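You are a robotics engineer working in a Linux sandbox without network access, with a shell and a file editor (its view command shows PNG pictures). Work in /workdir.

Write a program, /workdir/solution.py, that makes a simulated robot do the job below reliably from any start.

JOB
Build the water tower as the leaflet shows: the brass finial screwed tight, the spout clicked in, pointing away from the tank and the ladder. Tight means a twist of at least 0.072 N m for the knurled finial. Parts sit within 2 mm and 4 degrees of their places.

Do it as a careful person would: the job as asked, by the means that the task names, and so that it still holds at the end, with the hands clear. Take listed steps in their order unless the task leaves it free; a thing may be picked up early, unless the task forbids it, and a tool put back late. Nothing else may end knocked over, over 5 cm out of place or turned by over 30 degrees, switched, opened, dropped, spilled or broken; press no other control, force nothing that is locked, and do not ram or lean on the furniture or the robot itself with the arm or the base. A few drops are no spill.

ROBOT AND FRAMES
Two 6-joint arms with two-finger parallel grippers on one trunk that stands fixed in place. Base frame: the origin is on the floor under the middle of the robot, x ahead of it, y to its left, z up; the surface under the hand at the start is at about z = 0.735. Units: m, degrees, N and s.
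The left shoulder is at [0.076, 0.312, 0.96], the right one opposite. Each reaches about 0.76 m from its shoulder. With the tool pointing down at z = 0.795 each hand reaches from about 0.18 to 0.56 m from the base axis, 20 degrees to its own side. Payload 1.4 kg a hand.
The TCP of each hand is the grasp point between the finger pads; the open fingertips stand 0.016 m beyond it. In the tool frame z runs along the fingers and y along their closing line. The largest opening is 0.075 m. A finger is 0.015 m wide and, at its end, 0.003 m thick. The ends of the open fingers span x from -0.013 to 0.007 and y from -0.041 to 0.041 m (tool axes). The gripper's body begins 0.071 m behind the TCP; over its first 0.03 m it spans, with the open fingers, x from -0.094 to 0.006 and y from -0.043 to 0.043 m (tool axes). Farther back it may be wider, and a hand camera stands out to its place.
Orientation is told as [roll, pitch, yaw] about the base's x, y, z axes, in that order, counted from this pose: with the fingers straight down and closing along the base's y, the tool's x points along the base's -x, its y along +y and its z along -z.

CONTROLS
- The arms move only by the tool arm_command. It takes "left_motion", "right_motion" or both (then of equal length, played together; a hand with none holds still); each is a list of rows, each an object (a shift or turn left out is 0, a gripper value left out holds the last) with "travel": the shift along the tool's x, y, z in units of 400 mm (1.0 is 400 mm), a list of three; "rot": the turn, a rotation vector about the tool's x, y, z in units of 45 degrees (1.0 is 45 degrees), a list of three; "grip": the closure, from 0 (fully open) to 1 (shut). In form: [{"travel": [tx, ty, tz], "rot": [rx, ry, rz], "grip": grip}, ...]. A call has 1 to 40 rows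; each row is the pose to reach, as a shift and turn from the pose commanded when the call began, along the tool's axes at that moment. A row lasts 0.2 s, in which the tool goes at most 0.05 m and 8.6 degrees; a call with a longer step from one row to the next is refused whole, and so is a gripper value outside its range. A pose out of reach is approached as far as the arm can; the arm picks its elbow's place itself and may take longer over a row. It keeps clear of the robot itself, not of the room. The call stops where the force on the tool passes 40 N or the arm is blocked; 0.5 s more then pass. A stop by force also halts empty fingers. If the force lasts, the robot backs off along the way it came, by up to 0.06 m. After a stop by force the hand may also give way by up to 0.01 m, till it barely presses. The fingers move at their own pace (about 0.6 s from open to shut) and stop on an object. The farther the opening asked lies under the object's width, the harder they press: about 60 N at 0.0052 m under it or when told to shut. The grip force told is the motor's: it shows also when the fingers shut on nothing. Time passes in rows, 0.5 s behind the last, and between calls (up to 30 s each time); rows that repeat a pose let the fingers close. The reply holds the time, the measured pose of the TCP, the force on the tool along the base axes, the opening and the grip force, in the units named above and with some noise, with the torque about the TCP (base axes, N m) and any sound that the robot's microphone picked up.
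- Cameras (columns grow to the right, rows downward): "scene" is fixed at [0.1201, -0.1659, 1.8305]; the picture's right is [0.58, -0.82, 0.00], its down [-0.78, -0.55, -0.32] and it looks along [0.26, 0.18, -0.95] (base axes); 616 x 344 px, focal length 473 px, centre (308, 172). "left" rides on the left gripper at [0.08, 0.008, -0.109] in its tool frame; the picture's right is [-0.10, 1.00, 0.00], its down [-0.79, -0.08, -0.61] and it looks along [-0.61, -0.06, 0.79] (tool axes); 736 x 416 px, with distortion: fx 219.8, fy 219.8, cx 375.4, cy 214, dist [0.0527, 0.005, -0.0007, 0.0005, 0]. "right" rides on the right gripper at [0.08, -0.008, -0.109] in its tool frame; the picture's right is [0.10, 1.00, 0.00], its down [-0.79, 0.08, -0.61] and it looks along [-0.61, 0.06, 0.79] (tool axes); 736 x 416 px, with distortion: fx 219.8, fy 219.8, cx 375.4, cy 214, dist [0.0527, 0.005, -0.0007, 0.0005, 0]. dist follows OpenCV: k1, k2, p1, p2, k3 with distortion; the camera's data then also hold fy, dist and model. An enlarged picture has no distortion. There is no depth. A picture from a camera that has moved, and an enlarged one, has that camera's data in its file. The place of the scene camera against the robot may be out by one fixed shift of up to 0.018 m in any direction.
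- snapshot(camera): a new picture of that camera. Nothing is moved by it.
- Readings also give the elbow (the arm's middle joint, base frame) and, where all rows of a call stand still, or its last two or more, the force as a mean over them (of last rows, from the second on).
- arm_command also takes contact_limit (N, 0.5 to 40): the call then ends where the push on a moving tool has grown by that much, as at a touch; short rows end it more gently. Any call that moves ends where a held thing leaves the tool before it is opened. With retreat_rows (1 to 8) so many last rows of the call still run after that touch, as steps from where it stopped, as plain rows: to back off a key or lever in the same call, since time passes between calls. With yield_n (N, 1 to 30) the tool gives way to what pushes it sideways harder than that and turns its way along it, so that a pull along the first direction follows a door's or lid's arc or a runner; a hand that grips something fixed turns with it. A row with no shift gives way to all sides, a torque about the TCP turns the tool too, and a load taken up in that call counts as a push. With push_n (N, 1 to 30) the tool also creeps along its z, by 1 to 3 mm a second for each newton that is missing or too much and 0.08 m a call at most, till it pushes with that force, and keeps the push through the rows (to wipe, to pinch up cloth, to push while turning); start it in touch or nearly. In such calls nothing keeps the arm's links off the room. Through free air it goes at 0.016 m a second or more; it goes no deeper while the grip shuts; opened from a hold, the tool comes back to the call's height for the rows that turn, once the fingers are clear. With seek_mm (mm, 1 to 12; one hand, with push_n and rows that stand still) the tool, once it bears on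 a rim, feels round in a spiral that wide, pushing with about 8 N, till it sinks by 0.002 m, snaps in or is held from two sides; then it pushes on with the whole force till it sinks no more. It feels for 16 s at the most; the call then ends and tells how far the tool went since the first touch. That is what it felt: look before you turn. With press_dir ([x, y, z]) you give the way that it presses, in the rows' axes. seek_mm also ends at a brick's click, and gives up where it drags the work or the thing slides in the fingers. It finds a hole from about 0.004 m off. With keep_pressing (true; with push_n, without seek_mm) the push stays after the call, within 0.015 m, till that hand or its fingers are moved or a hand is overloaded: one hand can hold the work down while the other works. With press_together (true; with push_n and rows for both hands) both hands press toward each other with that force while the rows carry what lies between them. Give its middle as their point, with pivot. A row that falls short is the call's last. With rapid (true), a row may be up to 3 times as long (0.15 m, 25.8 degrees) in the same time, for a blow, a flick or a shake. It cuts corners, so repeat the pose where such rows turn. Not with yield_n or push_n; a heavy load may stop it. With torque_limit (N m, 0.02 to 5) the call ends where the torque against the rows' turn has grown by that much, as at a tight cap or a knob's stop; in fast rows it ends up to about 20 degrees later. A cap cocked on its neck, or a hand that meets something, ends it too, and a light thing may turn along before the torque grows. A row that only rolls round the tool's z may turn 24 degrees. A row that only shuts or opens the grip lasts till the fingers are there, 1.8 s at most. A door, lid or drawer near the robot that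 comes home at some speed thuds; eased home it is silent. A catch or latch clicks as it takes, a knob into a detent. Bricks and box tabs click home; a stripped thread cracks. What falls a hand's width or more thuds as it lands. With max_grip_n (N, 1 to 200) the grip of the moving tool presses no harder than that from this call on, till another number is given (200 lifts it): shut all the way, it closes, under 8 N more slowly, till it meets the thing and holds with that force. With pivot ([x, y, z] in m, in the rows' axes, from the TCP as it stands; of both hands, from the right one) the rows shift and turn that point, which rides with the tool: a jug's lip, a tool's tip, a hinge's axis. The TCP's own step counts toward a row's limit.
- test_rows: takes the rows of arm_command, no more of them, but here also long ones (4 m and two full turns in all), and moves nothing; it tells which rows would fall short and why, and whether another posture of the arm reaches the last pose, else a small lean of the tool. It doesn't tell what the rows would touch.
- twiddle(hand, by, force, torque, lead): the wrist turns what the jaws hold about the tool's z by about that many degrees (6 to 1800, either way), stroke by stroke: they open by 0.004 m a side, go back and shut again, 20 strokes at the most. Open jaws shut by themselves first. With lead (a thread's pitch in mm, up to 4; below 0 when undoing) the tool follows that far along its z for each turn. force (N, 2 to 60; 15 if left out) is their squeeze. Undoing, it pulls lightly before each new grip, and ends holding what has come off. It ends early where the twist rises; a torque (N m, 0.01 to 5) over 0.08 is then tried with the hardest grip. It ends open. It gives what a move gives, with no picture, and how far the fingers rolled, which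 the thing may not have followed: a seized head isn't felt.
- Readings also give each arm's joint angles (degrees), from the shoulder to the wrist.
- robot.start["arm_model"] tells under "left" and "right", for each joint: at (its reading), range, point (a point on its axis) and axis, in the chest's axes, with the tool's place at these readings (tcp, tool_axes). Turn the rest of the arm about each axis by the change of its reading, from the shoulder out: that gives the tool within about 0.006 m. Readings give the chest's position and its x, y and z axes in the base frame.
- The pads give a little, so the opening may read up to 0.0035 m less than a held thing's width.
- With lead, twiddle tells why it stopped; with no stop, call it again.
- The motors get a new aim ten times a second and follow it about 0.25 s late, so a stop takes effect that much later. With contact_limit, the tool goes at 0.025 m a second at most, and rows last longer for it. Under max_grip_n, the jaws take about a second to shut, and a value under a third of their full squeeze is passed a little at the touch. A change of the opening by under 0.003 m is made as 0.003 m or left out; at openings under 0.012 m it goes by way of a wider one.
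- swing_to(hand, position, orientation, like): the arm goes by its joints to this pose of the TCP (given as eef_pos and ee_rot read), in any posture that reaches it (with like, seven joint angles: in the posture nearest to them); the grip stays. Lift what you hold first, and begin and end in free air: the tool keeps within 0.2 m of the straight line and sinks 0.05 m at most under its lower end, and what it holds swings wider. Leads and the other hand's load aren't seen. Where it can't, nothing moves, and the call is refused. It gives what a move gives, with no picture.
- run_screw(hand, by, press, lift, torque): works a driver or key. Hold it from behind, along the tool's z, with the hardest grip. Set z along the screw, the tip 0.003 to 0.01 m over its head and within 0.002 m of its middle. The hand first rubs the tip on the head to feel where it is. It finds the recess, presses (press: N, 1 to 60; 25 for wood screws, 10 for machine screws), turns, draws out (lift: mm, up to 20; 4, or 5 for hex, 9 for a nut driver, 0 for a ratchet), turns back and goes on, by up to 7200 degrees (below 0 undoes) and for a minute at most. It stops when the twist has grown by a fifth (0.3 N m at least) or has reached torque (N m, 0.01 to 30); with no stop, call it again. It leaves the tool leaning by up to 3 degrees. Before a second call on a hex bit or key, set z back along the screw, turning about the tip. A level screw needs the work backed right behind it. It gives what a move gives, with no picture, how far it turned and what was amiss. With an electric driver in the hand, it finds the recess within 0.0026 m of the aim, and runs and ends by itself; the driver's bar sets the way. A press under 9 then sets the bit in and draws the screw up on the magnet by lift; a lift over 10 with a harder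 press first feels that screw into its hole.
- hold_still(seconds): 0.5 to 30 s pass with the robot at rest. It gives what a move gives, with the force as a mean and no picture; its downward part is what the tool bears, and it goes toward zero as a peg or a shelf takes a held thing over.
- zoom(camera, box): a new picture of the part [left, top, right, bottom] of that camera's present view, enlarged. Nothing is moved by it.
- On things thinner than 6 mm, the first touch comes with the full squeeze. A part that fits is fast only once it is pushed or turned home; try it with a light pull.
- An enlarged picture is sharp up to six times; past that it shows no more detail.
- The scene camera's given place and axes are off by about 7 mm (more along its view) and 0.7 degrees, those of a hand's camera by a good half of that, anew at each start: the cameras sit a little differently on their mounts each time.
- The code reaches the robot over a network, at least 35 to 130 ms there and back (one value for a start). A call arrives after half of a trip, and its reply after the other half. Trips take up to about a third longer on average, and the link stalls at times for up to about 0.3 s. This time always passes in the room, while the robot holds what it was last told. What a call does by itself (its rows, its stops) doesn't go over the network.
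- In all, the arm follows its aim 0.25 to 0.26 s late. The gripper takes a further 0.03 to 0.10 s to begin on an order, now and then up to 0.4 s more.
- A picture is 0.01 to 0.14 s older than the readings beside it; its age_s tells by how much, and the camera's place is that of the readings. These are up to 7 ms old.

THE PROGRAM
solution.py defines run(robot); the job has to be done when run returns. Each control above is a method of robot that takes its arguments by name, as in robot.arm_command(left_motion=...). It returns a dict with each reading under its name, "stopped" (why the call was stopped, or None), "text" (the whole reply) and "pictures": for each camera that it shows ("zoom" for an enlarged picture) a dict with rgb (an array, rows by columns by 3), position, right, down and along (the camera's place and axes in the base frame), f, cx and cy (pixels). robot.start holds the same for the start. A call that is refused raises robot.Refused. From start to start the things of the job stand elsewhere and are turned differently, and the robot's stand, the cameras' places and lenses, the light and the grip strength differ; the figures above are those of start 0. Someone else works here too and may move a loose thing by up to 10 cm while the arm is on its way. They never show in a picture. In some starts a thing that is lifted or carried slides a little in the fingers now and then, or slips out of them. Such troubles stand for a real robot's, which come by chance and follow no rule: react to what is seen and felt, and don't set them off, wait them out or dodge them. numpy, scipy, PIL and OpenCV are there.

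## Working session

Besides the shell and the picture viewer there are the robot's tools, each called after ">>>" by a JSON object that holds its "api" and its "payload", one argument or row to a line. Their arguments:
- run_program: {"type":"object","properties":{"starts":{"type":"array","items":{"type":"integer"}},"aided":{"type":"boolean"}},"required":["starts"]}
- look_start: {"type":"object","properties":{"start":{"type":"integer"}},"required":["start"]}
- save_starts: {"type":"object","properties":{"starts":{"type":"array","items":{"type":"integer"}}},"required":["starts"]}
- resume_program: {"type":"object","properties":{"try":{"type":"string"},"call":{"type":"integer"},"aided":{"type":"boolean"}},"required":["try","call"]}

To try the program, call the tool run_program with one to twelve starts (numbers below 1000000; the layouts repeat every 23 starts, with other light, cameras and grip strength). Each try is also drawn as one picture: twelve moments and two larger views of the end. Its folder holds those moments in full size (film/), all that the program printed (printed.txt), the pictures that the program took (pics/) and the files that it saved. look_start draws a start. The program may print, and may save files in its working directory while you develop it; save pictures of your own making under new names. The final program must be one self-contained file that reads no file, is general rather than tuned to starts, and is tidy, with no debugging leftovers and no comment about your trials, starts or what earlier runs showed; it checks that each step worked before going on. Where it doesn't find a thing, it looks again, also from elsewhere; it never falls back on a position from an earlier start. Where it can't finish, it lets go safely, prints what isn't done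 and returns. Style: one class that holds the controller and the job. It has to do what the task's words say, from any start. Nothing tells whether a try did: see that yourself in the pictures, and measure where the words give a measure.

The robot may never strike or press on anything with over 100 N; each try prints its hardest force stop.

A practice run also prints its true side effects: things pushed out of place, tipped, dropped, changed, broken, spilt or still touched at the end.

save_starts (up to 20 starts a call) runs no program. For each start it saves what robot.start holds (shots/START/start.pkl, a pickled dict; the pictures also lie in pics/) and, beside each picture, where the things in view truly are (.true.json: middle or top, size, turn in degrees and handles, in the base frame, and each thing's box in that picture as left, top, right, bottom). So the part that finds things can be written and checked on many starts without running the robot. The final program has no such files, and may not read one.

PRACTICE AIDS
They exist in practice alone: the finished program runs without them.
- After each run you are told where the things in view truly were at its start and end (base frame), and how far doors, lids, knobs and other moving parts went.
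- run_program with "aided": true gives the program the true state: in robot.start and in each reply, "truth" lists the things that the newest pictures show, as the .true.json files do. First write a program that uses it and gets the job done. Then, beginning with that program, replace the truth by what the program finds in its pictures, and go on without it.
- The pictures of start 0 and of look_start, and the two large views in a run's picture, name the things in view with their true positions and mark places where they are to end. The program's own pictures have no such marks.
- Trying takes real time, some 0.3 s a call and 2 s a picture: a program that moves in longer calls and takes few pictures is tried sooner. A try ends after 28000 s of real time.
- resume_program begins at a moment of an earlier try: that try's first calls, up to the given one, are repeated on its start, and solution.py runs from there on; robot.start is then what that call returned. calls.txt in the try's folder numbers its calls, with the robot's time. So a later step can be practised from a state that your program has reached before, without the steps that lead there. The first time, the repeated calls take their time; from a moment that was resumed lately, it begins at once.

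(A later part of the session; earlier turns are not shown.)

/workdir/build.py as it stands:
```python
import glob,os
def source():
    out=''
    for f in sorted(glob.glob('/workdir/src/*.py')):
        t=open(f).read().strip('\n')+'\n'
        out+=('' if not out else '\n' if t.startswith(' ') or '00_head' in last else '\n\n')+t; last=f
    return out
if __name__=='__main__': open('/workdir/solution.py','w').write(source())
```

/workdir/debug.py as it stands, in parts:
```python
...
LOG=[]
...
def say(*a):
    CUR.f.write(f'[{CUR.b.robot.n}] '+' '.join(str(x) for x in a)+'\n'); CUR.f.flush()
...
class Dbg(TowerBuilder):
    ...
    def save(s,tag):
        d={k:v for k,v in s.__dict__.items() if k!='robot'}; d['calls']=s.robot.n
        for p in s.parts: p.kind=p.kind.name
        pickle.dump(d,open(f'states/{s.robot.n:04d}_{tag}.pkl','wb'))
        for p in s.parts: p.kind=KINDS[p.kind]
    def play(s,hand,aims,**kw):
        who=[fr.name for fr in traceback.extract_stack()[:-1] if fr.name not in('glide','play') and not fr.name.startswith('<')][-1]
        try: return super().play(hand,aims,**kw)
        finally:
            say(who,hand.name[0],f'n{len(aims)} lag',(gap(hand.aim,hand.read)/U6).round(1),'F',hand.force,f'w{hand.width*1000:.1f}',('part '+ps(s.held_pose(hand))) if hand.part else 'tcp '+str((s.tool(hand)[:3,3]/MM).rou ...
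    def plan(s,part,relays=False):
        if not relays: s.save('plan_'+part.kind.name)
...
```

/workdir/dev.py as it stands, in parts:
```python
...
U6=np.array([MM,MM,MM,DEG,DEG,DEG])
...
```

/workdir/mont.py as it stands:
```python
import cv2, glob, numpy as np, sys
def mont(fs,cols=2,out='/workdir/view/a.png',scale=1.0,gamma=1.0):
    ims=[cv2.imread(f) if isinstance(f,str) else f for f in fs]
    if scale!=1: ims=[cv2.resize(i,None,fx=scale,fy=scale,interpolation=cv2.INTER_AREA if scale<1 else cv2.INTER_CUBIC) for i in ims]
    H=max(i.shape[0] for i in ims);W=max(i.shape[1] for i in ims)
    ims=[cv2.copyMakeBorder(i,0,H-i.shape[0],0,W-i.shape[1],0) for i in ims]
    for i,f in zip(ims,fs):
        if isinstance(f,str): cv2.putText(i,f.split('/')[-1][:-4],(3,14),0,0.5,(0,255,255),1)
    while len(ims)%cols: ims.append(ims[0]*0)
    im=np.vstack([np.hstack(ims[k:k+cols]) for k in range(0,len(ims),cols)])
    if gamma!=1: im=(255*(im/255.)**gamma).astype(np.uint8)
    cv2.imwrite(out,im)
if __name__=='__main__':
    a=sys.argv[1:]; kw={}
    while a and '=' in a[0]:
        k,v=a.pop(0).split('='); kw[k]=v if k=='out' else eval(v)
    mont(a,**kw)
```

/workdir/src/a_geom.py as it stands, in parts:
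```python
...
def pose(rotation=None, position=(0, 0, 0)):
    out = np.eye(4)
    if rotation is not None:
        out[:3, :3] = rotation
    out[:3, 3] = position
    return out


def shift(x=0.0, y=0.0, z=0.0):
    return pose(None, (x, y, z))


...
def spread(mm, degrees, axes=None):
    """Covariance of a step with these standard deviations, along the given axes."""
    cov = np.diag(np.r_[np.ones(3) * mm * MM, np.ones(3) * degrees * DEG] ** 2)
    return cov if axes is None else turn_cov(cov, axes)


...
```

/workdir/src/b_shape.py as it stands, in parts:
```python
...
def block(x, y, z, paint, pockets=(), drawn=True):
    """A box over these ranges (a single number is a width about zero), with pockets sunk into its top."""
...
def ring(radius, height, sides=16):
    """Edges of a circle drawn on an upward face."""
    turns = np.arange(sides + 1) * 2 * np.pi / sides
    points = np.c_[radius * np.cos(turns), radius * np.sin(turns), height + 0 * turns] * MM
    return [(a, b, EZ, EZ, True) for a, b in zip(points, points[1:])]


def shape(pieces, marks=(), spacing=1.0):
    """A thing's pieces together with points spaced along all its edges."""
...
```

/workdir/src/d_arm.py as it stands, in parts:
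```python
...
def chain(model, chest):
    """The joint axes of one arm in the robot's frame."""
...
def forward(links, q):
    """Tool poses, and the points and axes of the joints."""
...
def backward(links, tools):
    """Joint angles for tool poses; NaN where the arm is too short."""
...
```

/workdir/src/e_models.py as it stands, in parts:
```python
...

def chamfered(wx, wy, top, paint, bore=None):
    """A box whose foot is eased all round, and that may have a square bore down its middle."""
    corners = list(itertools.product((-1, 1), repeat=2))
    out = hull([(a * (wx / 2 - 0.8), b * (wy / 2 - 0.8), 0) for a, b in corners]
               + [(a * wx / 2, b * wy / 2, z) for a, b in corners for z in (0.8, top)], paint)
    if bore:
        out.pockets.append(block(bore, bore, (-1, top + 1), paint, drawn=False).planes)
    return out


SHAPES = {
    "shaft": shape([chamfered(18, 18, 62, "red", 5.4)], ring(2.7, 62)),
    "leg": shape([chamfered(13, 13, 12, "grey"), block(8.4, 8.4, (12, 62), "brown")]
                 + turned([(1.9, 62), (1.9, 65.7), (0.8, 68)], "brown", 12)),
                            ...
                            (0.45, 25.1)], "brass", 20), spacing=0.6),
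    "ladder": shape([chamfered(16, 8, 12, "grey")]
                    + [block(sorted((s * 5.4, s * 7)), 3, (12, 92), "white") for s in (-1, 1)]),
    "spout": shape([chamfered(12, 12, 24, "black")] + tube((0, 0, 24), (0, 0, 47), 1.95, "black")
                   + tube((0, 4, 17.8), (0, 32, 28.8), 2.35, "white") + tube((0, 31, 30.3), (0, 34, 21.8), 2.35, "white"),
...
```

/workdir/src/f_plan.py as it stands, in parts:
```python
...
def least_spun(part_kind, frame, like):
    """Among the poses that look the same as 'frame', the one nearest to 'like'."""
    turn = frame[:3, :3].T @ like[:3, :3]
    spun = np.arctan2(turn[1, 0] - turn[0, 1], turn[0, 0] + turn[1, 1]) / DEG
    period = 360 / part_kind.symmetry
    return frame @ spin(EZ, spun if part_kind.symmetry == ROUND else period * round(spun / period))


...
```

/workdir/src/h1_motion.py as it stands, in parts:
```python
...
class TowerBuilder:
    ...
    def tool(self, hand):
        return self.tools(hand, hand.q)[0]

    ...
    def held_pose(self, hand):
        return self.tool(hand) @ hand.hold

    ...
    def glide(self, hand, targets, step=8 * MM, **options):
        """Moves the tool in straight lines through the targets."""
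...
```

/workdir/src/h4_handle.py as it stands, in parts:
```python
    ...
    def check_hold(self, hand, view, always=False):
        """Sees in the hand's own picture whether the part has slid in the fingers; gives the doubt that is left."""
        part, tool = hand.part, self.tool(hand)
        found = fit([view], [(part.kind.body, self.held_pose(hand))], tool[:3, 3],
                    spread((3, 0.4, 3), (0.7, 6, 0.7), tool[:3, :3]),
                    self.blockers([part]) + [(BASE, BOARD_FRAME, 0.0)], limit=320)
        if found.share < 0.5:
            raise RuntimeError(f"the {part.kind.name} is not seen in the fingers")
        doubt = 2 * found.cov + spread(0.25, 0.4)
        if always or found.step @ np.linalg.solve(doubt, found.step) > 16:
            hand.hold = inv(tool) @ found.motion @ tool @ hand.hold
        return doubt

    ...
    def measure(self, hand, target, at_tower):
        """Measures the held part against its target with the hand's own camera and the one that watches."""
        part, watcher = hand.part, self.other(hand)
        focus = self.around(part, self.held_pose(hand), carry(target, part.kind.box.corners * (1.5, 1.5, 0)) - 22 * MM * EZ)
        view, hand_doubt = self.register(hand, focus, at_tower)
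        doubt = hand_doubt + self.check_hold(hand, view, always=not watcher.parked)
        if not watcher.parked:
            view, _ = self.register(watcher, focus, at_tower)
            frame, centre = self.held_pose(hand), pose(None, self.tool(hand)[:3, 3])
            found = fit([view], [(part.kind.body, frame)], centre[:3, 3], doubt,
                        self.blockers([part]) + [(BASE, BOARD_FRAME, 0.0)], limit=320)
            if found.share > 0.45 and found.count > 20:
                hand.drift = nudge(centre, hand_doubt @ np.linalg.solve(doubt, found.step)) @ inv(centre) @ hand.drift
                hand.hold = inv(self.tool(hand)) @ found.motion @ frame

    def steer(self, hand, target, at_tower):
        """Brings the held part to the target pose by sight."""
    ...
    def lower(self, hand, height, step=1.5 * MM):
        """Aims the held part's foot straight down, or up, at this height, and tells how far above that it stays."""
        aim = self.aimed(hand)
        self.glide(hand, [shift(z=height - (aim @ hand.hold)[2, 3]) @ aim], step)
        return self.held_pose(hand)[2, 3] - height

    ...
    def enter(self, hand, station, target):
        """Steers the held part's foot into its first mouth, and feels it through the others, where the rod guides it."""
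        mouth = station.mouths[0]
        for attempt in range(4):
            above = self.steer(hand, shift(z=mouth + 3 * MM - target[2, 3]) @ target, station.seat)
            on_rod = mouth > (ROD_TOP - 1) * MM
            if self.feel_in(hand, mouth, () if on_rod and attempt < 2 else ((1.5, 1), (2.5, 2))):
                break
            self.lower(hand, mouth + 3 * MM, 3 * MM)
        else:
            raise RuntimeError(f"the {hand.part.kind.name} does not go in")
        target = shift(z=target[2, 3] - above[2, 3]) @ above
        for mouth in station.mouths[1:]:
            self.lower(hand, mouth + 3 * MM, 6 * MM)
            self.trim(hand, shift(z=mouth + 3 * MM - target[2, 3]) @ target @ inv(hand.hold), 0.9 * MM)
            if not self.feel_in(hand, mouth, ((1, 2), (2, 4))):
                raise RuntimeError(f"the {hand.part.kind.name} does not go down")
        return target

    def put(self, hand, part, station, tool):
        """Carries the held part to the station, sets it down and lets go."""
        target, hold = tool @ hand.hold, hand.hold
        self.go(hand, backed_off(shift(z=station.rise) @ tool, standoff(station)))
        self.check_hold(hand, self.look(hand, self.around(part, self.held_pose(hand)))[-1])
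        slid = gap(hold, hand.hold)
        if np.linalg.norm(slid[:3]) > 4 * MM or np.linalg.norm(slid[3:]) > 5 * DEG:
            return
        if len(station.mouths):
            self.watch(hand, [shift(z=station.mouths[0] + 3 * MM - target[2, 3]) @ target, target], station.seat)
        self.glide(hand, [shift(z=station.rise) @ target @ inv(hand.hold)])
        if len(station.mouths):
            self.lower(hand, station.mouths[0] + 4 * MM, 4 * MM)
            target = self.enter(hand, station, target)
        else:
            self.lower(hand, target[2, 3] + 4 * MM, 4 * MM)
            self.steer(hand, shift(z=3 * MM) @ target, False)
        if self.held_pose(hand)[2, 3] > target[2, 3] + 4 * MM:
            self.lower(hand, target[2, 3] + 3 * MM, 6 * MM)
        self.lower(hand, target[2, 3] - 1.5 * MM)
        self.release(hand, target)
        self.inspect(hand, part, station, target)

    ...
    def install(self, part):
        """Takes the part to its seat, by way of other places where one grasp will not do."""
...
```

View /workdir/view/a.png

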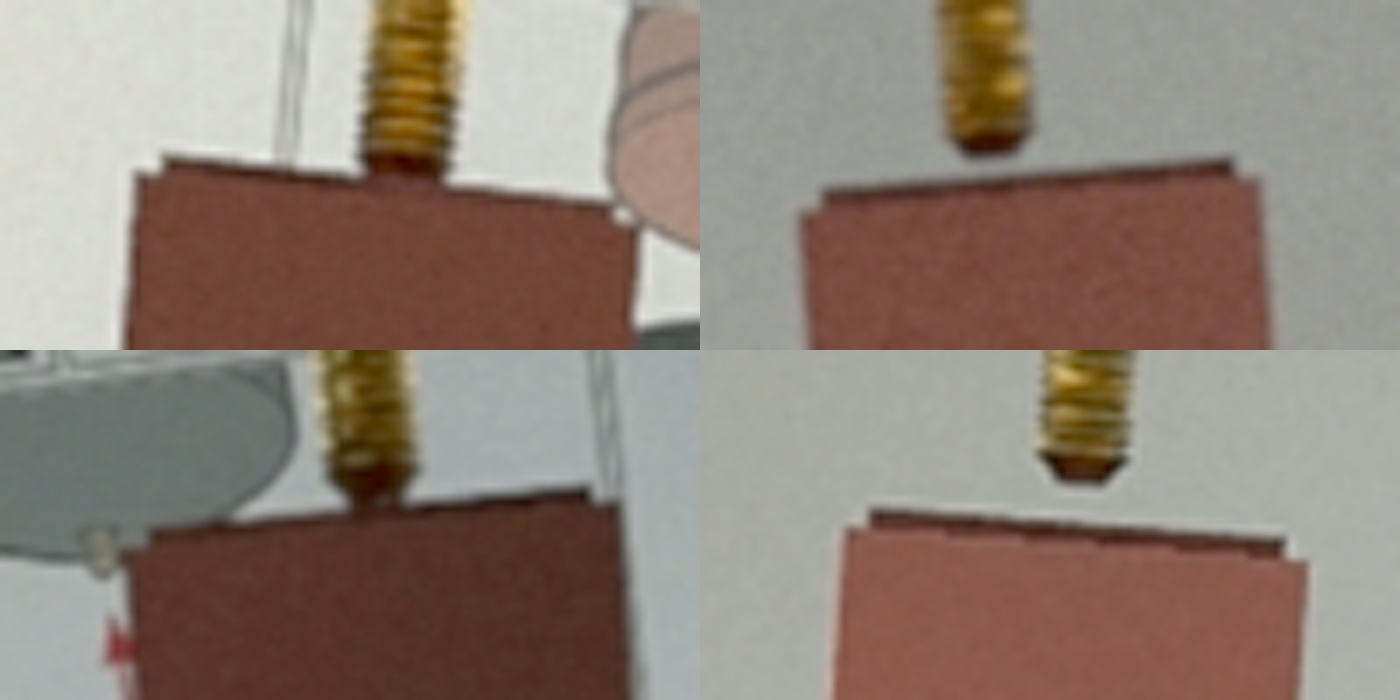

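```bash
cd /workdir && python3 - <<'E'
m=open('src/e_models.py').read()
a=m.index('def chamfered'); b=m.index('SHAPES')
m=m[:a]+'''def plug(wx, wy, top, paint, bore=None):
    """A box on a slightly narrower nose, with a square bore down its middle if one is given."""
    return [block(wx - 2, wy - 2, (0, 1), paint), block(wx, wy, (1, top), paint, [(0, 0, bore, bore, 0)] if bore else ())]


'''+m[b:]
m=m.replace('''shape([chamfered(18, 18, 62, "red", 5.4)], ring(2.7, 62))''','''shape(plug(18, 18, 62, "red", 5.4))''')
m=m.replace('''[chamfered(13, 13, 12, "grey"), block''','''plug(13, 13, 12, "grey") + [block''').replace('''[chamfered(16, 8, 12, "grey")]''','''plug(16, 8, 12, "grey")''').replace('''[chamfered(12, 12, 24, "black")]''','''plug(12, 12, 24, "black")''')
open('src/e_models.py','w').write(m)
t=open('src/h4_handle.py').read()
t=t.replace("spread((3, 0.4, 3), (0.7, 6, 0.7), tool[:3, :3]),","spread((3, 0.3, 3), (0.02, 6, 0.02), tool[:3, :3]),")
t=t.replace("doubt = 2 * found.cov + spread(0.25, 0.4)","doubt = 2 * found.cov + spread(0.25, (0.02, 0.6, 0.02), tool[:3, :3])")
t=t.replace("""        doubt = hand_doubt + self.check_hold""","""        hand_doubt = block_diag(hand_doubt[:3, :3], np.zeros((3, 3)))
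        doubt = hand_doubt + self.check_hold""")
t=t.replace("above = self.steer(hand, shift(z=mouth + 3 * MM","above = self.steer(hand, shift(z=mouth + 6 * MM").replace("self.lower(hand, mouth + 3 * MM, 3 * MM)","self.lower(hand, mouth + 6 * MM, 3 * MM)").replace("station.mouths[0] + 4 * MM, 4 * MM","station.mouths[0] + 6 * MM, 4 * MM")
open('src/h4_handle.py','w').write(t)
s=open('debug.py').read()
s=s.replace("        finally:\n","        finally:\n            LOG.append((hand.name,backward(hand.links,hand.aim[None])[0],hand.q,hand.force,hand.torque))\n")
open('debug.py','w').write(s)
E
cat > exp1.py <<'E'
from debug import *
def rounds(b,h,seat,mouth,lean,push,press,mode,n=6):
    ih=inv(h.hold); R=seat[:3,:3]
    def at(tow,ln,off,z): return pose(rot(np.cross(EZ,tow)*ln*DEG)@R,seat[:3,3]*(1,1,0)+tow*off*MM+EZ*(mouth+z*MM))@ih
    for k in range(n):
        if mode=='diag':
            tow=np.array([(1,1,0),(-1,-1,0),(1,-1,0),(-1,1,0)][k%4],float)
            path=([at(tow,lean,-1,2)] if k==0 else [])+[at(tow,lean,-1,-press),at(tow,lean,push,-press-1),at(tow,lean/2,push/2,-press-3),at(tow,0,0,-8)]
        else:
            path=[at(np.array([np.cos(t),np.sin(t),0])*1.3,lean,push,-press-1) for t in np.linspace(0,2*np.pi,13)*(-1)**k]+[at(EX,0,0,-8)]
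            if k==0: path=[at(EX,0,0,-press)]+path
        b.glide(h,path,1.2*MM)
        z=b.held_pose(h)[2,3]/MM
        if z<mouth/MM-4.3: return k+1,z
    return 0,z
def trials(b,h,seat,variants,reps,up=6):
    rng=np.random.default_rng(1); res={v:[] for v in variants}
    for r in range(reps):
        for v in variants:
            b.glide(h,[shift(z=(6+up)*MM)@seat@inv(h.hold)],2*MM)
            k,z=rounds(b,h,shift(*rng.normal(0,0.6*MM,2))@seat,14*MM,*v); res[v].append(f'{k}({z:.1f})')
            say('TRIAL',v,k,z)
        b.glide(h,[shift(z=(6+up)*MM)@seat@inv(h.hold)],2*MM); h0=h.hold; b.measure(h,seat,True); print('hold change',(gap(h0,h.hold)/U6).round(1))
    for v in variants: print(v,' '.join(res[v]))
class Exp(Dbg):
    def feel_in(s,h,mouth,stirs):
        if mouth>0.1: return super().feel_in(h,mouth,stirs)
        seat=least_spun(h.part.kind,h.part.seat,s.held_pose(h)); s.measure(h,seat,True); s.save('exp')
        trials(s,h,seat,s.variants,4)
        pickle.dump(LOG,open('plays.pkl','wb'))
        raise RuntimeError('done')
E
cp runs/010_start3/states/0102_plan_shaft.pkl resume.pkl; ls runs/010_start3/states runs/010_start0/states; cat > solution.py <<'E'
import sys; sys.path.insert(0,'/workdir')
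from exp1 import *
def run(robot):
    b=Exp(robot); b.variants=[(1.5,4,3,'diag'),(0.8,3,2,'diag'),(1.5,3,2,'cone')]
    try: b.install(b.parts[0])
    except RuntimeError as e: print(e)
E
```

```text
runs/010_start0/states:
0081_plan_shaft.pkl
0094_plan_shaft.pkl
0097_plan_shaft.pkl
0131_fail.pkl

runs/010_start3/states:
0086_plan_shaft.pkl
0091_plan_shaft.pkl
0102_plan_shaft.pkl
0132_fail.pkl
```

>>> {"api": "resume_program", "payload": {
  "try": "010_start3",
  "call": 102
}}

```text
start 3: the program ran to its end; ended at 573 s after 109 calls; force stops 0; side effects: tower shaft is still touched; picture: runs/012_start3/film.png
truly, at the start (base frame, m): boarded pipe shaft middle [0.353, 0.251, 0.775], turned 65.0 degrees; timber leg middle [0.54, 0.27, 0.778], turned -90.0 degrees; timber leg middle [0.54, 0.225, 0.778], turned -90.0 degrees; timber leg middle [0.54, 0.18, 0.778], turned -90.0 degrees; timber leg middle [0.54, 0.135, 0.778], turned -90.0 degrees; plank deck middle [0.426, -0.171, 0.751], turned 38.0 degrees; stave tank middle [0.4, -0.287, 0.769], turned -9.0 degrees; conical roof middle [0.587, -0.295, 0.754], turned -105.0 degrees; ladder middle [0.46, 0.28, 0.79], turned -90.0 degrees; knurled finial middle [0.497, -0.279, 0.751], turned -115.0 degrees; filler spout middle [0.37, 0.155, 0.75], turned 156.0 degrees; tower base middle [0.515, -0.02, 0.822], turned -90.0 degrees; green club t-shirt middle [0.484, -0.68, 0.765], its own corners (two of the hem, then the upper outer ends) [[0.406, -0.659, 0.737], [0.472, -0.709, 0.74], [0.471, -0.766, 0.736], [0.429, -0.591, 0.736]], the middle of its top edge [0.582, -0.705, 0.744], 18% lying open; blue project board middle [0.61, -0.02, 0.742], turned -90.0 degrees
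truly, at the end (base frame, m): boarded pipe shaft middle [0.517, -0.019, 0.794], turned 0.0 degrees; timber leg middle [0.542, 0.271, 0.778], turned -90.0 degrees; timber leg middle [0.542, 0.226, 0.778], turned -90.0 degrees; timber leg middle [0.542, 0.181, 0.778], turned -90.0 degrees; timber leg middle [0.542, 0.136, 0.778], turned -90.0 degrees; plank deck middle [0.428, -0.17, 0.751], turned 38.0 degrees; stave tank middle [0.402, -0.286, 0.769], turned -9.0 degrees; conical roof middle [0.589, -0.294, 0.754], turned -105.0 degrees; ladder middle [0.462, 0.281, 0.79], turned -90.0 degrees; knurled finial middle [0.496, -0.278, 0.751], turned 154.0 degrees; filler spout middle [0.372, 0.156, 0.75], turned 156.0 degrees; tower base middle [0.517, -0.02, 0.822], turned -90.0 degrees; blue project board middle [0.612, -0.019, 0.742], turned -90.0 degrees; water tower leaflet middle [0.768, -0.019, 0.877], turned -90.0 degrees
hold change [ 0.2 -0.  -1.3  0.   1.4 -0. ]
hold change [-0.2  0.2 -1.4 -0.   0.6  0. ]
hold change [-0.4  0.  -1.6 -0.   0.9  0. ]
hold change [-0.3 -0.1 -1.6 -0.   1.1  0. ]
(1.5, 4, 3, 'diag') 4(8.1) 5(7.6) 4(7.9) 4(7.7)
(0.8, 3, 2, 'diag') 5(9.0) 1(7.6) 6(6.5) 1(7.8)
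(1.5, 3, 2, 'cone') 1(7.6) 6(9.4) 6(8.1) 3(9.7)
done
```

```bash
cd /workdir && R=runs/012_start3; sed -n 1,75p $R/log.txt | cut -c1-150; python3 - <<'E'
from dev import *
L=pickle.load(open('runs/012_start3/plays.pkl','rb')); s=pickle.load(open('shots/3/start.pkl','rb'))
links=chain(s['arm_model']['right'],s['chest position']); X=[];Y=[]
for n,qc,q,F,T in L:
    if n!='right': continue
    t,p,a=forward(links,q); J=np.c_[np.cross(a[0],t[0,:3,3]-p[0]),a[0]]
    X.append(q-qc); Y.append(J@np.r_[F,T])
X=np.array(X);Y=np.array(Y)
for j in range(6):
    k,c=np.polyfit(X[:,j],Y[:,j],1); print(j,f'K {k:.1f} Nm/rad off {c:.2f} res {np.std(Y[:,j]-k*X[:,j]-c):.3f} sd {Y[:,j].std():.2f} lag sd {X[:,j].std()/DEG:.2f}')
print(np.linalg.lstsq(np.c_[X,X[:,0]*0+1],Y,rcond=None)[0].T.round(1))
E
```

```text
[102] PLAN shaft right put az-0/t58 (0.0,0.0,8.0;r[0. 0. 0.]) w18 0.0s
[103] travel r n16 lag [-0.3  0.  -2.2 -0.2  0.3  0.6] F [ 2.5  3.9 -0.7] w17.2 part (-4.5,-0.2,169.4;r[-0.3  0.3  0.6])
[105]   fit look 0.77/160 [ 1.8 -1.3  0.9 -0.2  0.1 -0.3] sd [0.6 0.2 0.3 0.  0.1 0.1]
[105]   fit check_hold 0.83/123 [-0.1  0.  -0.   0.  -0.1  0. ] sd [0.4 0.  0.1 0.  1.5 0. ]
[106] set_jaws l n1 lag [ 1.7  0.3 -0.7 -0.1 -0.2 -0.1] F [ 0.8 -0.6 -0.4] w75.0 tcp [-262.9  490.3  257.8]
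[107] travel l n28 lag [-0.   0.7 -0.7  0.1  0.2  0.1] F [-4.2  0.9 -1.1] w75.0 tcp [ -7.8 133.2 163.1]
[108]   fit look 0.78/422 [-1.6 -1.7  0.2  0.  -0.5  0.1] sd [0.5 0.5 0.6 0.1 0.1 0.1]
[109]   fit register 0.82/450 [ 1.3  1.4  1.3  0.   0.4 -0.2] sd [0.4 0.4 0.5 0.1 0.1 0.1]
[110] put r n2 lag [-1.1 -0.5  0.1  0.1  0.1  0. ] F [-1.1 -0.5  1.2] w17.2 part (-1.2,-0.4,164.8;r[0.1 0.1 0. ])
[111] lower r n1 lag [-1.7 -0.3  0.1  0.1  0.2  0.1] F [-0.3  0.1  2.1] w17.2 part (-1.9,-0.3,161.8;r[0.1 0.2 0.1])
[112]   fit register 0.70/46 [-0.1  0.3 -0.7 -0.2 -0.   0. ] sd [0.9 0.2 0.3 0.2 0.2 0.4]
[112]   fit check_hold 0.79/128 [-2.3 -0.  -0.4  0.  -5.2 -0. ] sd [0.7 0.  0.1 0.  1.6 0. ]
[113]   fit register 0.77/44 [ 0.2  0.  -0.5  0.   0.  -0. ] sd [1.1 0.9 0.6 0.2 0.2 0.4]
[113]   fit measure 0.91/107 [ 2.2 -0.1  0.2 -0.   7.2  0. ] sd [0.1 0.3 0.1 0.  0.1 0. ]
[114] trim r n1 lag [-1.2  0.2 -0.   0.2  0.3 -0.3] F [0.5 0.5 1.1] w17.2 part (0.0,0.5,161.5;r[ 0.1  0.3 -0.4])
[115]   fit register 0.71/45 [ 0.2  1.4  0.4  0.1  0.  -0. ] sd [0.9 0.2 0.3 0.2 0.2 0.4]
[115]   fit check_hold 0.82/123 [-0.3  0.1 -0.1 -0.  -2.   0. ] sd [0.4 0.  0.1 0.  1.9 0. ]
[116]   fit register 0.87/46 [ 0.1 -0.   0.   0.  -0.   0. ] sd [1.1 0.9 0.6 0.2 0.2 0.4]
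[116]   fit measure 0.87/115 [ 1.4 -0.1  0.5  0.   2.  -0. ] sd [0.1 0.3 0.1 0.  0.1 0. ]
[117] trim r n1 lag [-0.9 -0.3 -1.3  0.2  0.6 -0.5] F [-0.9 -2.3 -0.2] w17.2 part (0.3,-0.7,160.4;r[ 0.   0.3 -0.2])
[118] trim r n1 lag [-0.6  0.1 -2.5 -0.1  0.4 -0.1] F [1.2 1.8 0.7] w17.2 part (0.4,-0.0,160.0;r[-0.4 -0.1  0.3])
[119] trim r n1 lag [ 0.   0.5 -2.7 -0.1  0.4 -0.1] F [-0.5 -1.5 -1.5] w17.2 part (0.8,0.4,160.8;r[-0.1 -0.   0.1])
[120] trim r n1 lag [ 0.5  0.8 -3.1 -0.2  0.3 -0. ] F [-1.2 -1.1 -1.2] w17.2 part (0.8,0.4,160.9;r[-0.1 -0.   0.1])
[121] lower r n10 lag [ 0.5 -1.   0.  -0.2  0.4 -0.2] F [-1.5 -1.2  2. ] w17.2 part (0.7,-1.4,149.6;r[-0.2  0.  -0. ])
[122] lower r n23 lag [ 0.5 -0.6  0.2 -0.2  0.3 -0.2] F [0.  0.8 1. ] w17.2 part (0.8,-1.1,17.1;r[-0.1 -0.1 -0. ])
[123] trim r n1 lag [ 0.7 -1.1 -0.6 -0.4  0.3 -0.1] F [-1.9 -1.   1.3] w17.2 part (0.3,-0.7,16.1;r[-0.2 -0.   0.1])
[124]   fit register 0.93/378 [-0.9 -0.6  0.1  0.  -0.3 -0. ] sd [0.2 0.1 0.1 0.  0.1 0.1]
[124]   fit check_hold 0.86/125 [-1.2  0.1 -0.7  0.  -2.9  0. ] sd [0.5 0.  0.1 0.  1.8 0. ]
[125]   fit register 0.90/426 [ 0.2  0.   0.5  0.1 -0.   0. ] sd [0.3 0.5 0.3 0.1 0.1 0.1]
[125]   fit measure 0.88/107 [-0.3 -0.2  0.2 -0.   2.4 -0. ] sd [0.1 0.2 0.1 0.  0.1 0. ]
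[126] trials r n3 lag [-0.  -0.9 -3.3 -0.2 -0.2 -0. ] F [-0.7 -0.9 -2.4] w17.2 part (0.2,-1.1,16.7;r[-0.2 -0.2 -0. ])
[127] rounds r n23 lag [ 2.3 -1.7  5.2 -1.3 -0.9 -1.1] F [-5.9 -0.4  8.9] w17.2 part (3.3,-2.1,11.0;r[-1.3 -1.  -1.1])
[128] rounds r n19 lag [ 2.3 -1.4  6.1 -0.  -0.9 -0.6] F [-8.4 -5.3  7.2] w17.2 part (3.3,-0.9,12.1;r[-0.  -0.9 -0.6])
[129] rounds r n19 lag [ 2.4 -1.3  5.7 -0.1 -0.8 -0.8] F [-9.6 -3.6  9.2] w17.2 part (3.3,-0.8,11.6;r[-0.1 -0.8 -0.8])
[130] rounds r n19 lag [ 2.2 -1.4  2.2 -0.4 -0.6 -0.4] F [-1.7  0.7  0.8] w17.2 part (2.9,-1.2,8.1;r[-0.4 -0.6 -0.4])
[130] TRIAL (1.5, 4, 3, 'diag') 4 8.100760271740768
[131] trials r n8 lag [ 0.7 -1.4 -2.9 -0.5 -0.1 -0.4] F [ 0.5  0.2 -3.2] w17.2 part (0.8,-1.8,17.0;r[-0.5 -0.1 -0.4])
[132] rounds r n20 lag [ 1.9 -1.2  5.1 -1.  -0.8 -0.7] F [-7.4 -1.6 10.1] w17.2 part (2.7,-2.6,11.0;r[-1.  -0.8 -0.7])
[133] rounds r n18 lag [ 2.2 -0.3  5.6  0.  -1.1 -0.6] F [-7.1 -4.7  5.2] w17.2 part (3.2,-1.0,11.6;r[ 0.  -1.1 -0.6])
[134] rounds r n18 lag [ 2.2 -0.6  4.7 -0.2 -0.8 -0.9] F [-7.6 -2.5  9.9] w17.2 part (3.0,-1.5,10.6;r[-0.2 -0.8 -0.9])
[135] rounds r n18 lag [ 2.7 -0.7  4.9 -0.3 -1.2 -0.7] F [-7.5 -0.7  7.9] w17.2 part (3.8,-1.7,10.9;r[-0.3 -1.2 -0.7])
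[136] rounds r n18 lag [ 2.8 -0.2  3.1 -0.2 -0.5 -0.4] F [1.1 2.3 0.1] w17.2 part (3.3,-1.1,9.0;r[-0.2 -0.5 -0.4])
[136] TRIAL (0.8, 3, 2, 'diag') 5 9.016554288092664
[137] trials r n8 lag [ 1.4 -0.2 -3.1 -0.4  0.  -0.3] F [ 2.   2.8 -2.9] w17.2 part (1.4,-0.5,16.8;r[-0.4  0.  -0.3])
[139] rounds r n55 lag [ 1.9 -1.6  1.7 -0.5 -0.1 -0.6] F [-2.5 -0.1  3.4] w17.2 part (2.6,-1.7,7.6;r[-0.5 -0.1 -0.6])
[139] TRIAL (1.5, 3, 2, 'cone') 1 7.563623290076898
[140] trials r n8 lag [ 0.7 -0.9 -4.2 -0.4  0.1 -0.3] F [ 0.3 -0.7 -3.3] w17.2 part (0.6,-1.3,15.7;r[-0.4  0.1 -0.3])
[141]   fit register 0.91/376 [ 0.1 -0.7  1.4  0.1  0.1 -0. ] sd [0.2 0.1 0.1 0.  0.1 0.2]
[141]   fit check_hold 0.83/124 [ 0.1  0.1  0.5 -0.  -0.8  0. ] sd [0.4 0.  0.1 0.  1.8 0. ]
[142]   fit register 0.89/424 [ 0.2 -0.3  0.1  0.   0.1  0.1] sd [0.3 0.5 0.3 0.1 0.1 0.1]
[142]   fit measure 0.86/105 [-0.5 -0.2  0.1  0.   2.2 -0. ] sd [0.  0.2 0.1 0.  0.1 0. ]
[143] trials r n1 lag [ 0.3 -0.5 -3.8 -0.1  0.6 -0.2] F [ 2.9  2.5 -2. ] w17.2 part (-0.1,-0.7,16.1;r[-0.1  0.6 -0.2])
[144] rounds r n23 lag [ 2.1 -1.5  4.6 -1.  -1.  -0.9] F [-2.8  2.1  5.4] w17.2 part (2.6,-1.9,10.5;r[-1.  -1.1 -0.9])
[145] rounds r n19 lag [ 2.6 -0.9  4.2 -0.2 -0.8 -0.5] F [-8.2 -4.5  8.9] w17.2 part (2.9,-0.7,10.2;r[-0.2 -0.8 -0.5])
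[146] rounds r n19 lag [ 2.8 -0.9  4.8  0.3 -0.3 -0.8] F [-2.4 -0.4  5.5] w17.2 part (2.8,-0.3,10.8;r[ 0.3 -0.3 -0.8])
[147] rounds r n19 lag [ 2.8 -0.5  4.5 -0.6 -1.3 -0.8] F [-7.6 -1.2  6.2] w17.2 part (3.5,-0.6,10.4;r[-0.6 -1.3 -0.8])
[148] rounds r n19 lag [ 2.3 -1.3  1.6  0.1 -0.5 -0.2] F [1.  1.5 0.6] w17.2 part (2.3,-0.9,7.6;r[ 0.1 -0.5 -0.2])
[148] TRIAL (1.5, 4, 3, 'diag') 5 7.592484424897537
[149] trials r n8 lag [ 1.  -1.1 -2.1  0.1 -0.1 -0.1] F [ 2.4  2.  -2.3] w17.2 part (1.1,-1.1,17.9;r[ 0.1 -0.1 -0.1])
[150] rounds r n20 lag [ 1.8 -1.   1.7 -0.4 -0.2 -0.6] F [-0.7  0.2  1.7] w17.2 part (2.2,-1.0,7.6;r[-0.4 -0.2 -0.6])
[150] TRIAL (0.8, 3, 2, 'diag') 1 7.599769917022201
[151] trials r n8 lag [ 1.  -1.4 -1.1 -0.1  0.  -0.4] F [ 2.9  2.4 -1.9] w17.2 part (1.0,-1.5,18.9;r[-0.1  0.  -0.4])
[153] rounds r n55 lag [ 2.5 -1.1  4.3 -0.1 -0.8 -0.7] F [-5.7 -1.6  5.7] w17.2 part (3.2,-0.9,10.3;r[-0.1 -0.8 -0.7])
[155] rounds r n50 lag [ 2.5 -0.3  4.6  0.1 -1.  -0.6] F [0.6 0.6 4. ] w17.2 part (3.2,0.1,10.6;r[ 0.2 -1.  -0.6])
[157] rounds r n50 lag [ 2.7 -1.2  4.3 -0.3 -0.3 -0.9] F [-3.7 -0.2  5.5] w17.2 part (3.0,-1.0,10.2;r[-0.3 -0.3 -0.9])
[159] rounds r n50 lag [ 2.9 -0.4  4.1 -0.1 -0.6 -0.5] F [-3.4 -0.5  5.8] w17.2 part (3.4,-0.1,10.0;r[-0.1 -0.6 -0.5])
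[161] rounds r n50 lag [ 3.  -0.9  4.  -0.1 -0.2 -0.9] F [-5.6 -2.4  7.7] w17.2 part (3.2,-0.7,9.9;r[-0.1 -0.2 -0.9])
[163] rounds r n50 lag [ 2.6 -0.6  3.5 -0.3 -0.8 -0.7] F [-4.5 -0.7  7.9] w17.2 part (3.2,-0.5,9.4;r[-0.3 -0.8 -0.7])
[163] TRIAL (1.5, 3, 2, 'cone') 6 9.431076591196609
[164] trials r n8 lag [ 1.3 -0.6 -1.7 -0.2 -0.1 -0.2] F [ 0.7  1.  -2.4] w17.2 part (1.4,-0.8,18.3;r[-0.2 -0.1 -0.2])
[165]   fit register 0.99/382 [ 0.8  0.2 -0.4  0.  -0.1  0. ] sd [0.2 0.1 0.1 0.  0.1 0.2]
[165]   fit check_hold 0.89/121 [ 0.3  0.2  1.   0.  -0.  -0. ] sd [0.3 0.1 0.1 0.  1.7 0. ]
[166]   fit register 0.88/433 [ 1.   1.6 -0.  -0.  -0.1  0. ] sd [0.3 0.5 0.3 0.1 0.1 0.1]
[166]   fit measure 0.89/105 [-1.2 -0.1 -0.   0.   0.6 -0. ] sd [0.1 0.2 0.1 0.  0.1 0. ]
[167] trials r n2 lag [ 0.9  0.3 -0.   0.2  0.  -0.2] F [0.4 0.5 1.2] w17.2 part (0.9,0.4,19.9;r[ 0.2  0.  -0.2])
0 K 114.0 Nm/rad off 0.48 res 0.548 sd 0.59 lag sd 0.11
1 K 241.5 Nm/rad off -1.28 res 0.903 sd 1.61 lag sd 0.32
2 K 44.6 Nm/rad off 0.08 res 0.710 sd 0.74 lag sd 0.27
3 K -9.6 Nm/rad off -0.06 res 0.307 sd 0.32 lag sd 0.52
4 K 18.6 Nm/rad off -0.05 res 0.262 sd 0.32 lag sd 0.57
5 K 4.5 Nm/rad off -0.04 res 0.091 sd 0.09 lag sd 0.30
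[[-28.5 -19.9 -10.   14.8  23.6 -47.    0.2]
 [-48.  226.6 134.2  26.4 -27.6   1.4  -0.4]
 [-74.8  73.5  97.3   7.3  46.   21.2  -0.2]
 [-18.9  33.8  45.5   7.6  18.9   5.5  -0.1]
 [  1.6 -33.4 -10.8 -10.   10.9  15.7   0. ]
 [-13.9   9.7   3.7   1.    0.3   1.8  -0. ]]
```

```bash
cd /workdir && python3 - <<'E'
from dev import *
L=pickle.load(open('runs/012_start3/plays.pkl','rb')); s=pickle.load(open('shots/3/start.pkl','rb'))
links=chain(s['arm_model']['right'],s['chest position'])
print((L[20][2]/DEG).round(0))
for n,qc,q,F,T in L[10:42]:
    if n!='right': continue
    t,p,a=forward(links,q); J=np.c_[np.cross(a[0],t[0,:3,3]-p[0]),a[0]]
    print(((q-qc)/DEG).round(2),(J@np.r_[F,T]).round(2),F)
print(J.round(2))
D=pickle.load(open('runs/008_start3/stick.pkl','rb'))
print([( (d[6]-d[5])/DEG).round(2) for d in D[:3]])
E
```

```text
[ 40.  46. 105. -23. 125.  16.]
[-0.12  0.18 -0.62  0.98  0.01  0.13] [-0.12 -0.9  -0.21  0.09  0.22 -0.11] [-1.5 -1.2  2. ]
[-0.08 -0.   -0.38  0.78  0.07  0.12] [ 0.35 -0.52 -0.43 -0.16 -0.04 -0.01] [0.  0.8 1. ]
[-0.11  0.14 -0.38  0.63  0.07 -0.11] [ 0.06 -0.26  0.37  0.22  0.15 -0.08] [-1.9 -1.   1.3]
[ 0.    0.49  0.3  -1.    0.22 -0.26] [-0.25  1.35  1.12  0.5  -0.01  0.03] [-0.7 -0.9 -2.4]
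[ 0.29 -0.07 -0.78  0.69  2.07 -0.49] [ 1.47 -3.57 -1.01 -0.31  0.27 -0.15] [-5.9 -0.4  8.9]
[-0.03 -0.56  0.07 -0.29  0.86 -0.15] [-0.01 -2.3   0.88  0.33  0.75 -0.14] [-8.4 -5.3  7.2]
[ 0.   -0.43 -0.18  0.04  1.04  0.02] [ 1.1  -3.28  0.23  0.08  0.55 -0.11] [-9.6 -3.6  9.2]
[-0.04  0.05 -0.23 -0.23  0.76 -0.38] [ 0.86 -0.4  -0.1  -0.11 -0.14  0.01] [-1.7  0.7  0.8]
[-0.    0.58 -0.21 -0.23  0.56 -0.16] [-0.05  1.4   0.71  0.23 -0.12  0.05] [ 0.5  0.2 -3.2]
[ 0.2  -0.25 -0.5   0.51  1.45 -0.51] [ 1.23 -3.79 -0.66 -0.11  0.5  -0.16] [-7.4 -1.6 10.1]
[ 0.11 -0.38  0.06 -0.62  1.03 -0.13] [-0.12 -1.47  1.07  0.42  0.67 -0.16] [-7.1 -4.7  5.2]
[ 0.12 -0.22 -0.42  0.26  1.21  0.11] [ 1.05 -3.85 -0.61 -0.24  0.49 -0.15] [-7.6 -2.5  9.9]
[ 0.14 -0.15 -0.14 -0.62  1.32 -0.34] [ 1.74 -2.96 -0.33 -0.1   0.29 -0.14] [-7.5 -0.7  7.9]
[-0.05 -0.   -0.59  0.29  0.57 -0.14] [ 0.77 -0.5  -0.9  -0.46 -0.2  -0.01] [1.1 2.3 0.1]
[-0.    0.76 -0.63  0.11  0.4  -0.02] [ 0.69  0.85 -0.31 -0.24 -0.38  0.11] [ 2.   2.8 -2.9]
[-0.09  0.03 -0.58  0.73  0.65 -0.07] [ 0.71 -1.47 -0.46 -0.23  0.09 -0.06] [-2.5 -0.1  3.4]
[-0.02  0.78 -0.4  -0.04  0.38 -0.05] [-0.4   1.61  1.04  0.41  0.   -0.01] [ 0.3 -0.7 -3.3]
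[-0.12  0.56 -0.6   0.81 -0.11  0.36] [ 0.3   0.43 -0.66 -0.32 -0.34  0.13] [ 2.9  2.5 -2. ]
[ 0.23 -0.08 -0.39 -0.03  1.75 -0.61] [ 1.7  -2.33 -1.16 -0.38 -0.14 -0.05] [-2.8  2.1  5.4]
[-0.03 -0.18 -0.16 -0.36  0.79 -0.33] [ 0.36 -3.04  0.33  0.13  0.53 -0.09] [-8.2 -4.5  8.9]
[-0.19 -0.4  -0.5   0.73  0.43  0.49] [ 0.48 -2.53 -1.11 -0.55  0.29 -0.04] [-2.4 -0.4  5.5]
[ 0.21  0.05 -0.36 -0.58  1.55 -0.58] [ 1.58 -2.05  0.33  0.16  0.15 -0.04] [-7.6 -1.2  6.2]
[-0.24 -0.02  0.03 -0.55  0.09 -0.21] [ 0.38 -0.54 -0.75 -0.32 -0.11  0.01] [1.  1.5 0.6]
[-0.17  0.36  0.11 -0.67 -0.03 -0.05] [ 0.24  0.64 -0.38 -0.21 -0.32  0.12] [ 2.4  2.  -2.3]
[-0.02  0.06 -0.61  0.69  0.68  0.06] [ 0.24 -0.72 -0.33 -0.11  0.1  -0.05] [-0.7  0.2  1.7]
[-0.12  0.25 -0.21  0.1   0.26  0.08] [ 0.27  0.36 -0.7  -0.36 -0.32  0.13] [ 2.9  2.4 -1.9]
[-0.   -0.2  -0.2  -0.2   0.96 -0.11] [ 0.92 -2.09 -0.02 -0.05  0.32 -0.15] [-5.7 -1.6  5.7]
[ 0.02 -0.23 -0.05 -0.58  0.79 -0.07] [ 0.08 -2.08 -1.48 -0.64  0.14 -0.01] [0.6 0.6 4. ]
[-0.05 -0.21 -0.76  1.    0.94  0.22] [ 0.88 -2.3  -0.72 -0.32  0.24 -0.05] [-3.7 -0.2  5.5]
[-0.05 -0.14 -0.47  0.15  0.67 -0.1 ] [ 0.73 -2.58 -0.94 -0.49  0.25 -0.01] [-3.4 -0.5  5.8]
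[-0.11 -0.16 -0.89  1.16  0.74  0.31] [ 0.48 -3.09 -0.57 -0.31  0.49 -0.04] [-5.6 -2.4  7.7]
[ 0.05  0.   -0.44 -0.05  1.02 -0.19] [ 0.94 -3.17 -0.96 -0.33  0.21 -0.06] [-4.5 -0.7  7.9]
[[-0.28  0.46  0.    0.    0.    1.  ]
 [-0.13 -0.11 -0.51 -0.65  0.76  0.  ]
 [-0.26 -0.23 -0.32 -0.65  0.76 -0.  ]
 [-0.12 -0.11 -0.15 -0.65  0.76 -0.  ]
 [ 0.04 -0.15  0.05 -0.45 -0.38 -0.81]
 [-0.    0.04 -0.    0.88 -0.02 -0.48]]
[array([-0.04,  0.09, -0.11,  0.1 ,  0.03,  0.02]), array([-0.07, -0.02,  0.  ,  0.02, -0.  , -0.07]), array([-0.01,  0.06, -0.07,  0.11, -0.01,  0.04])]
```

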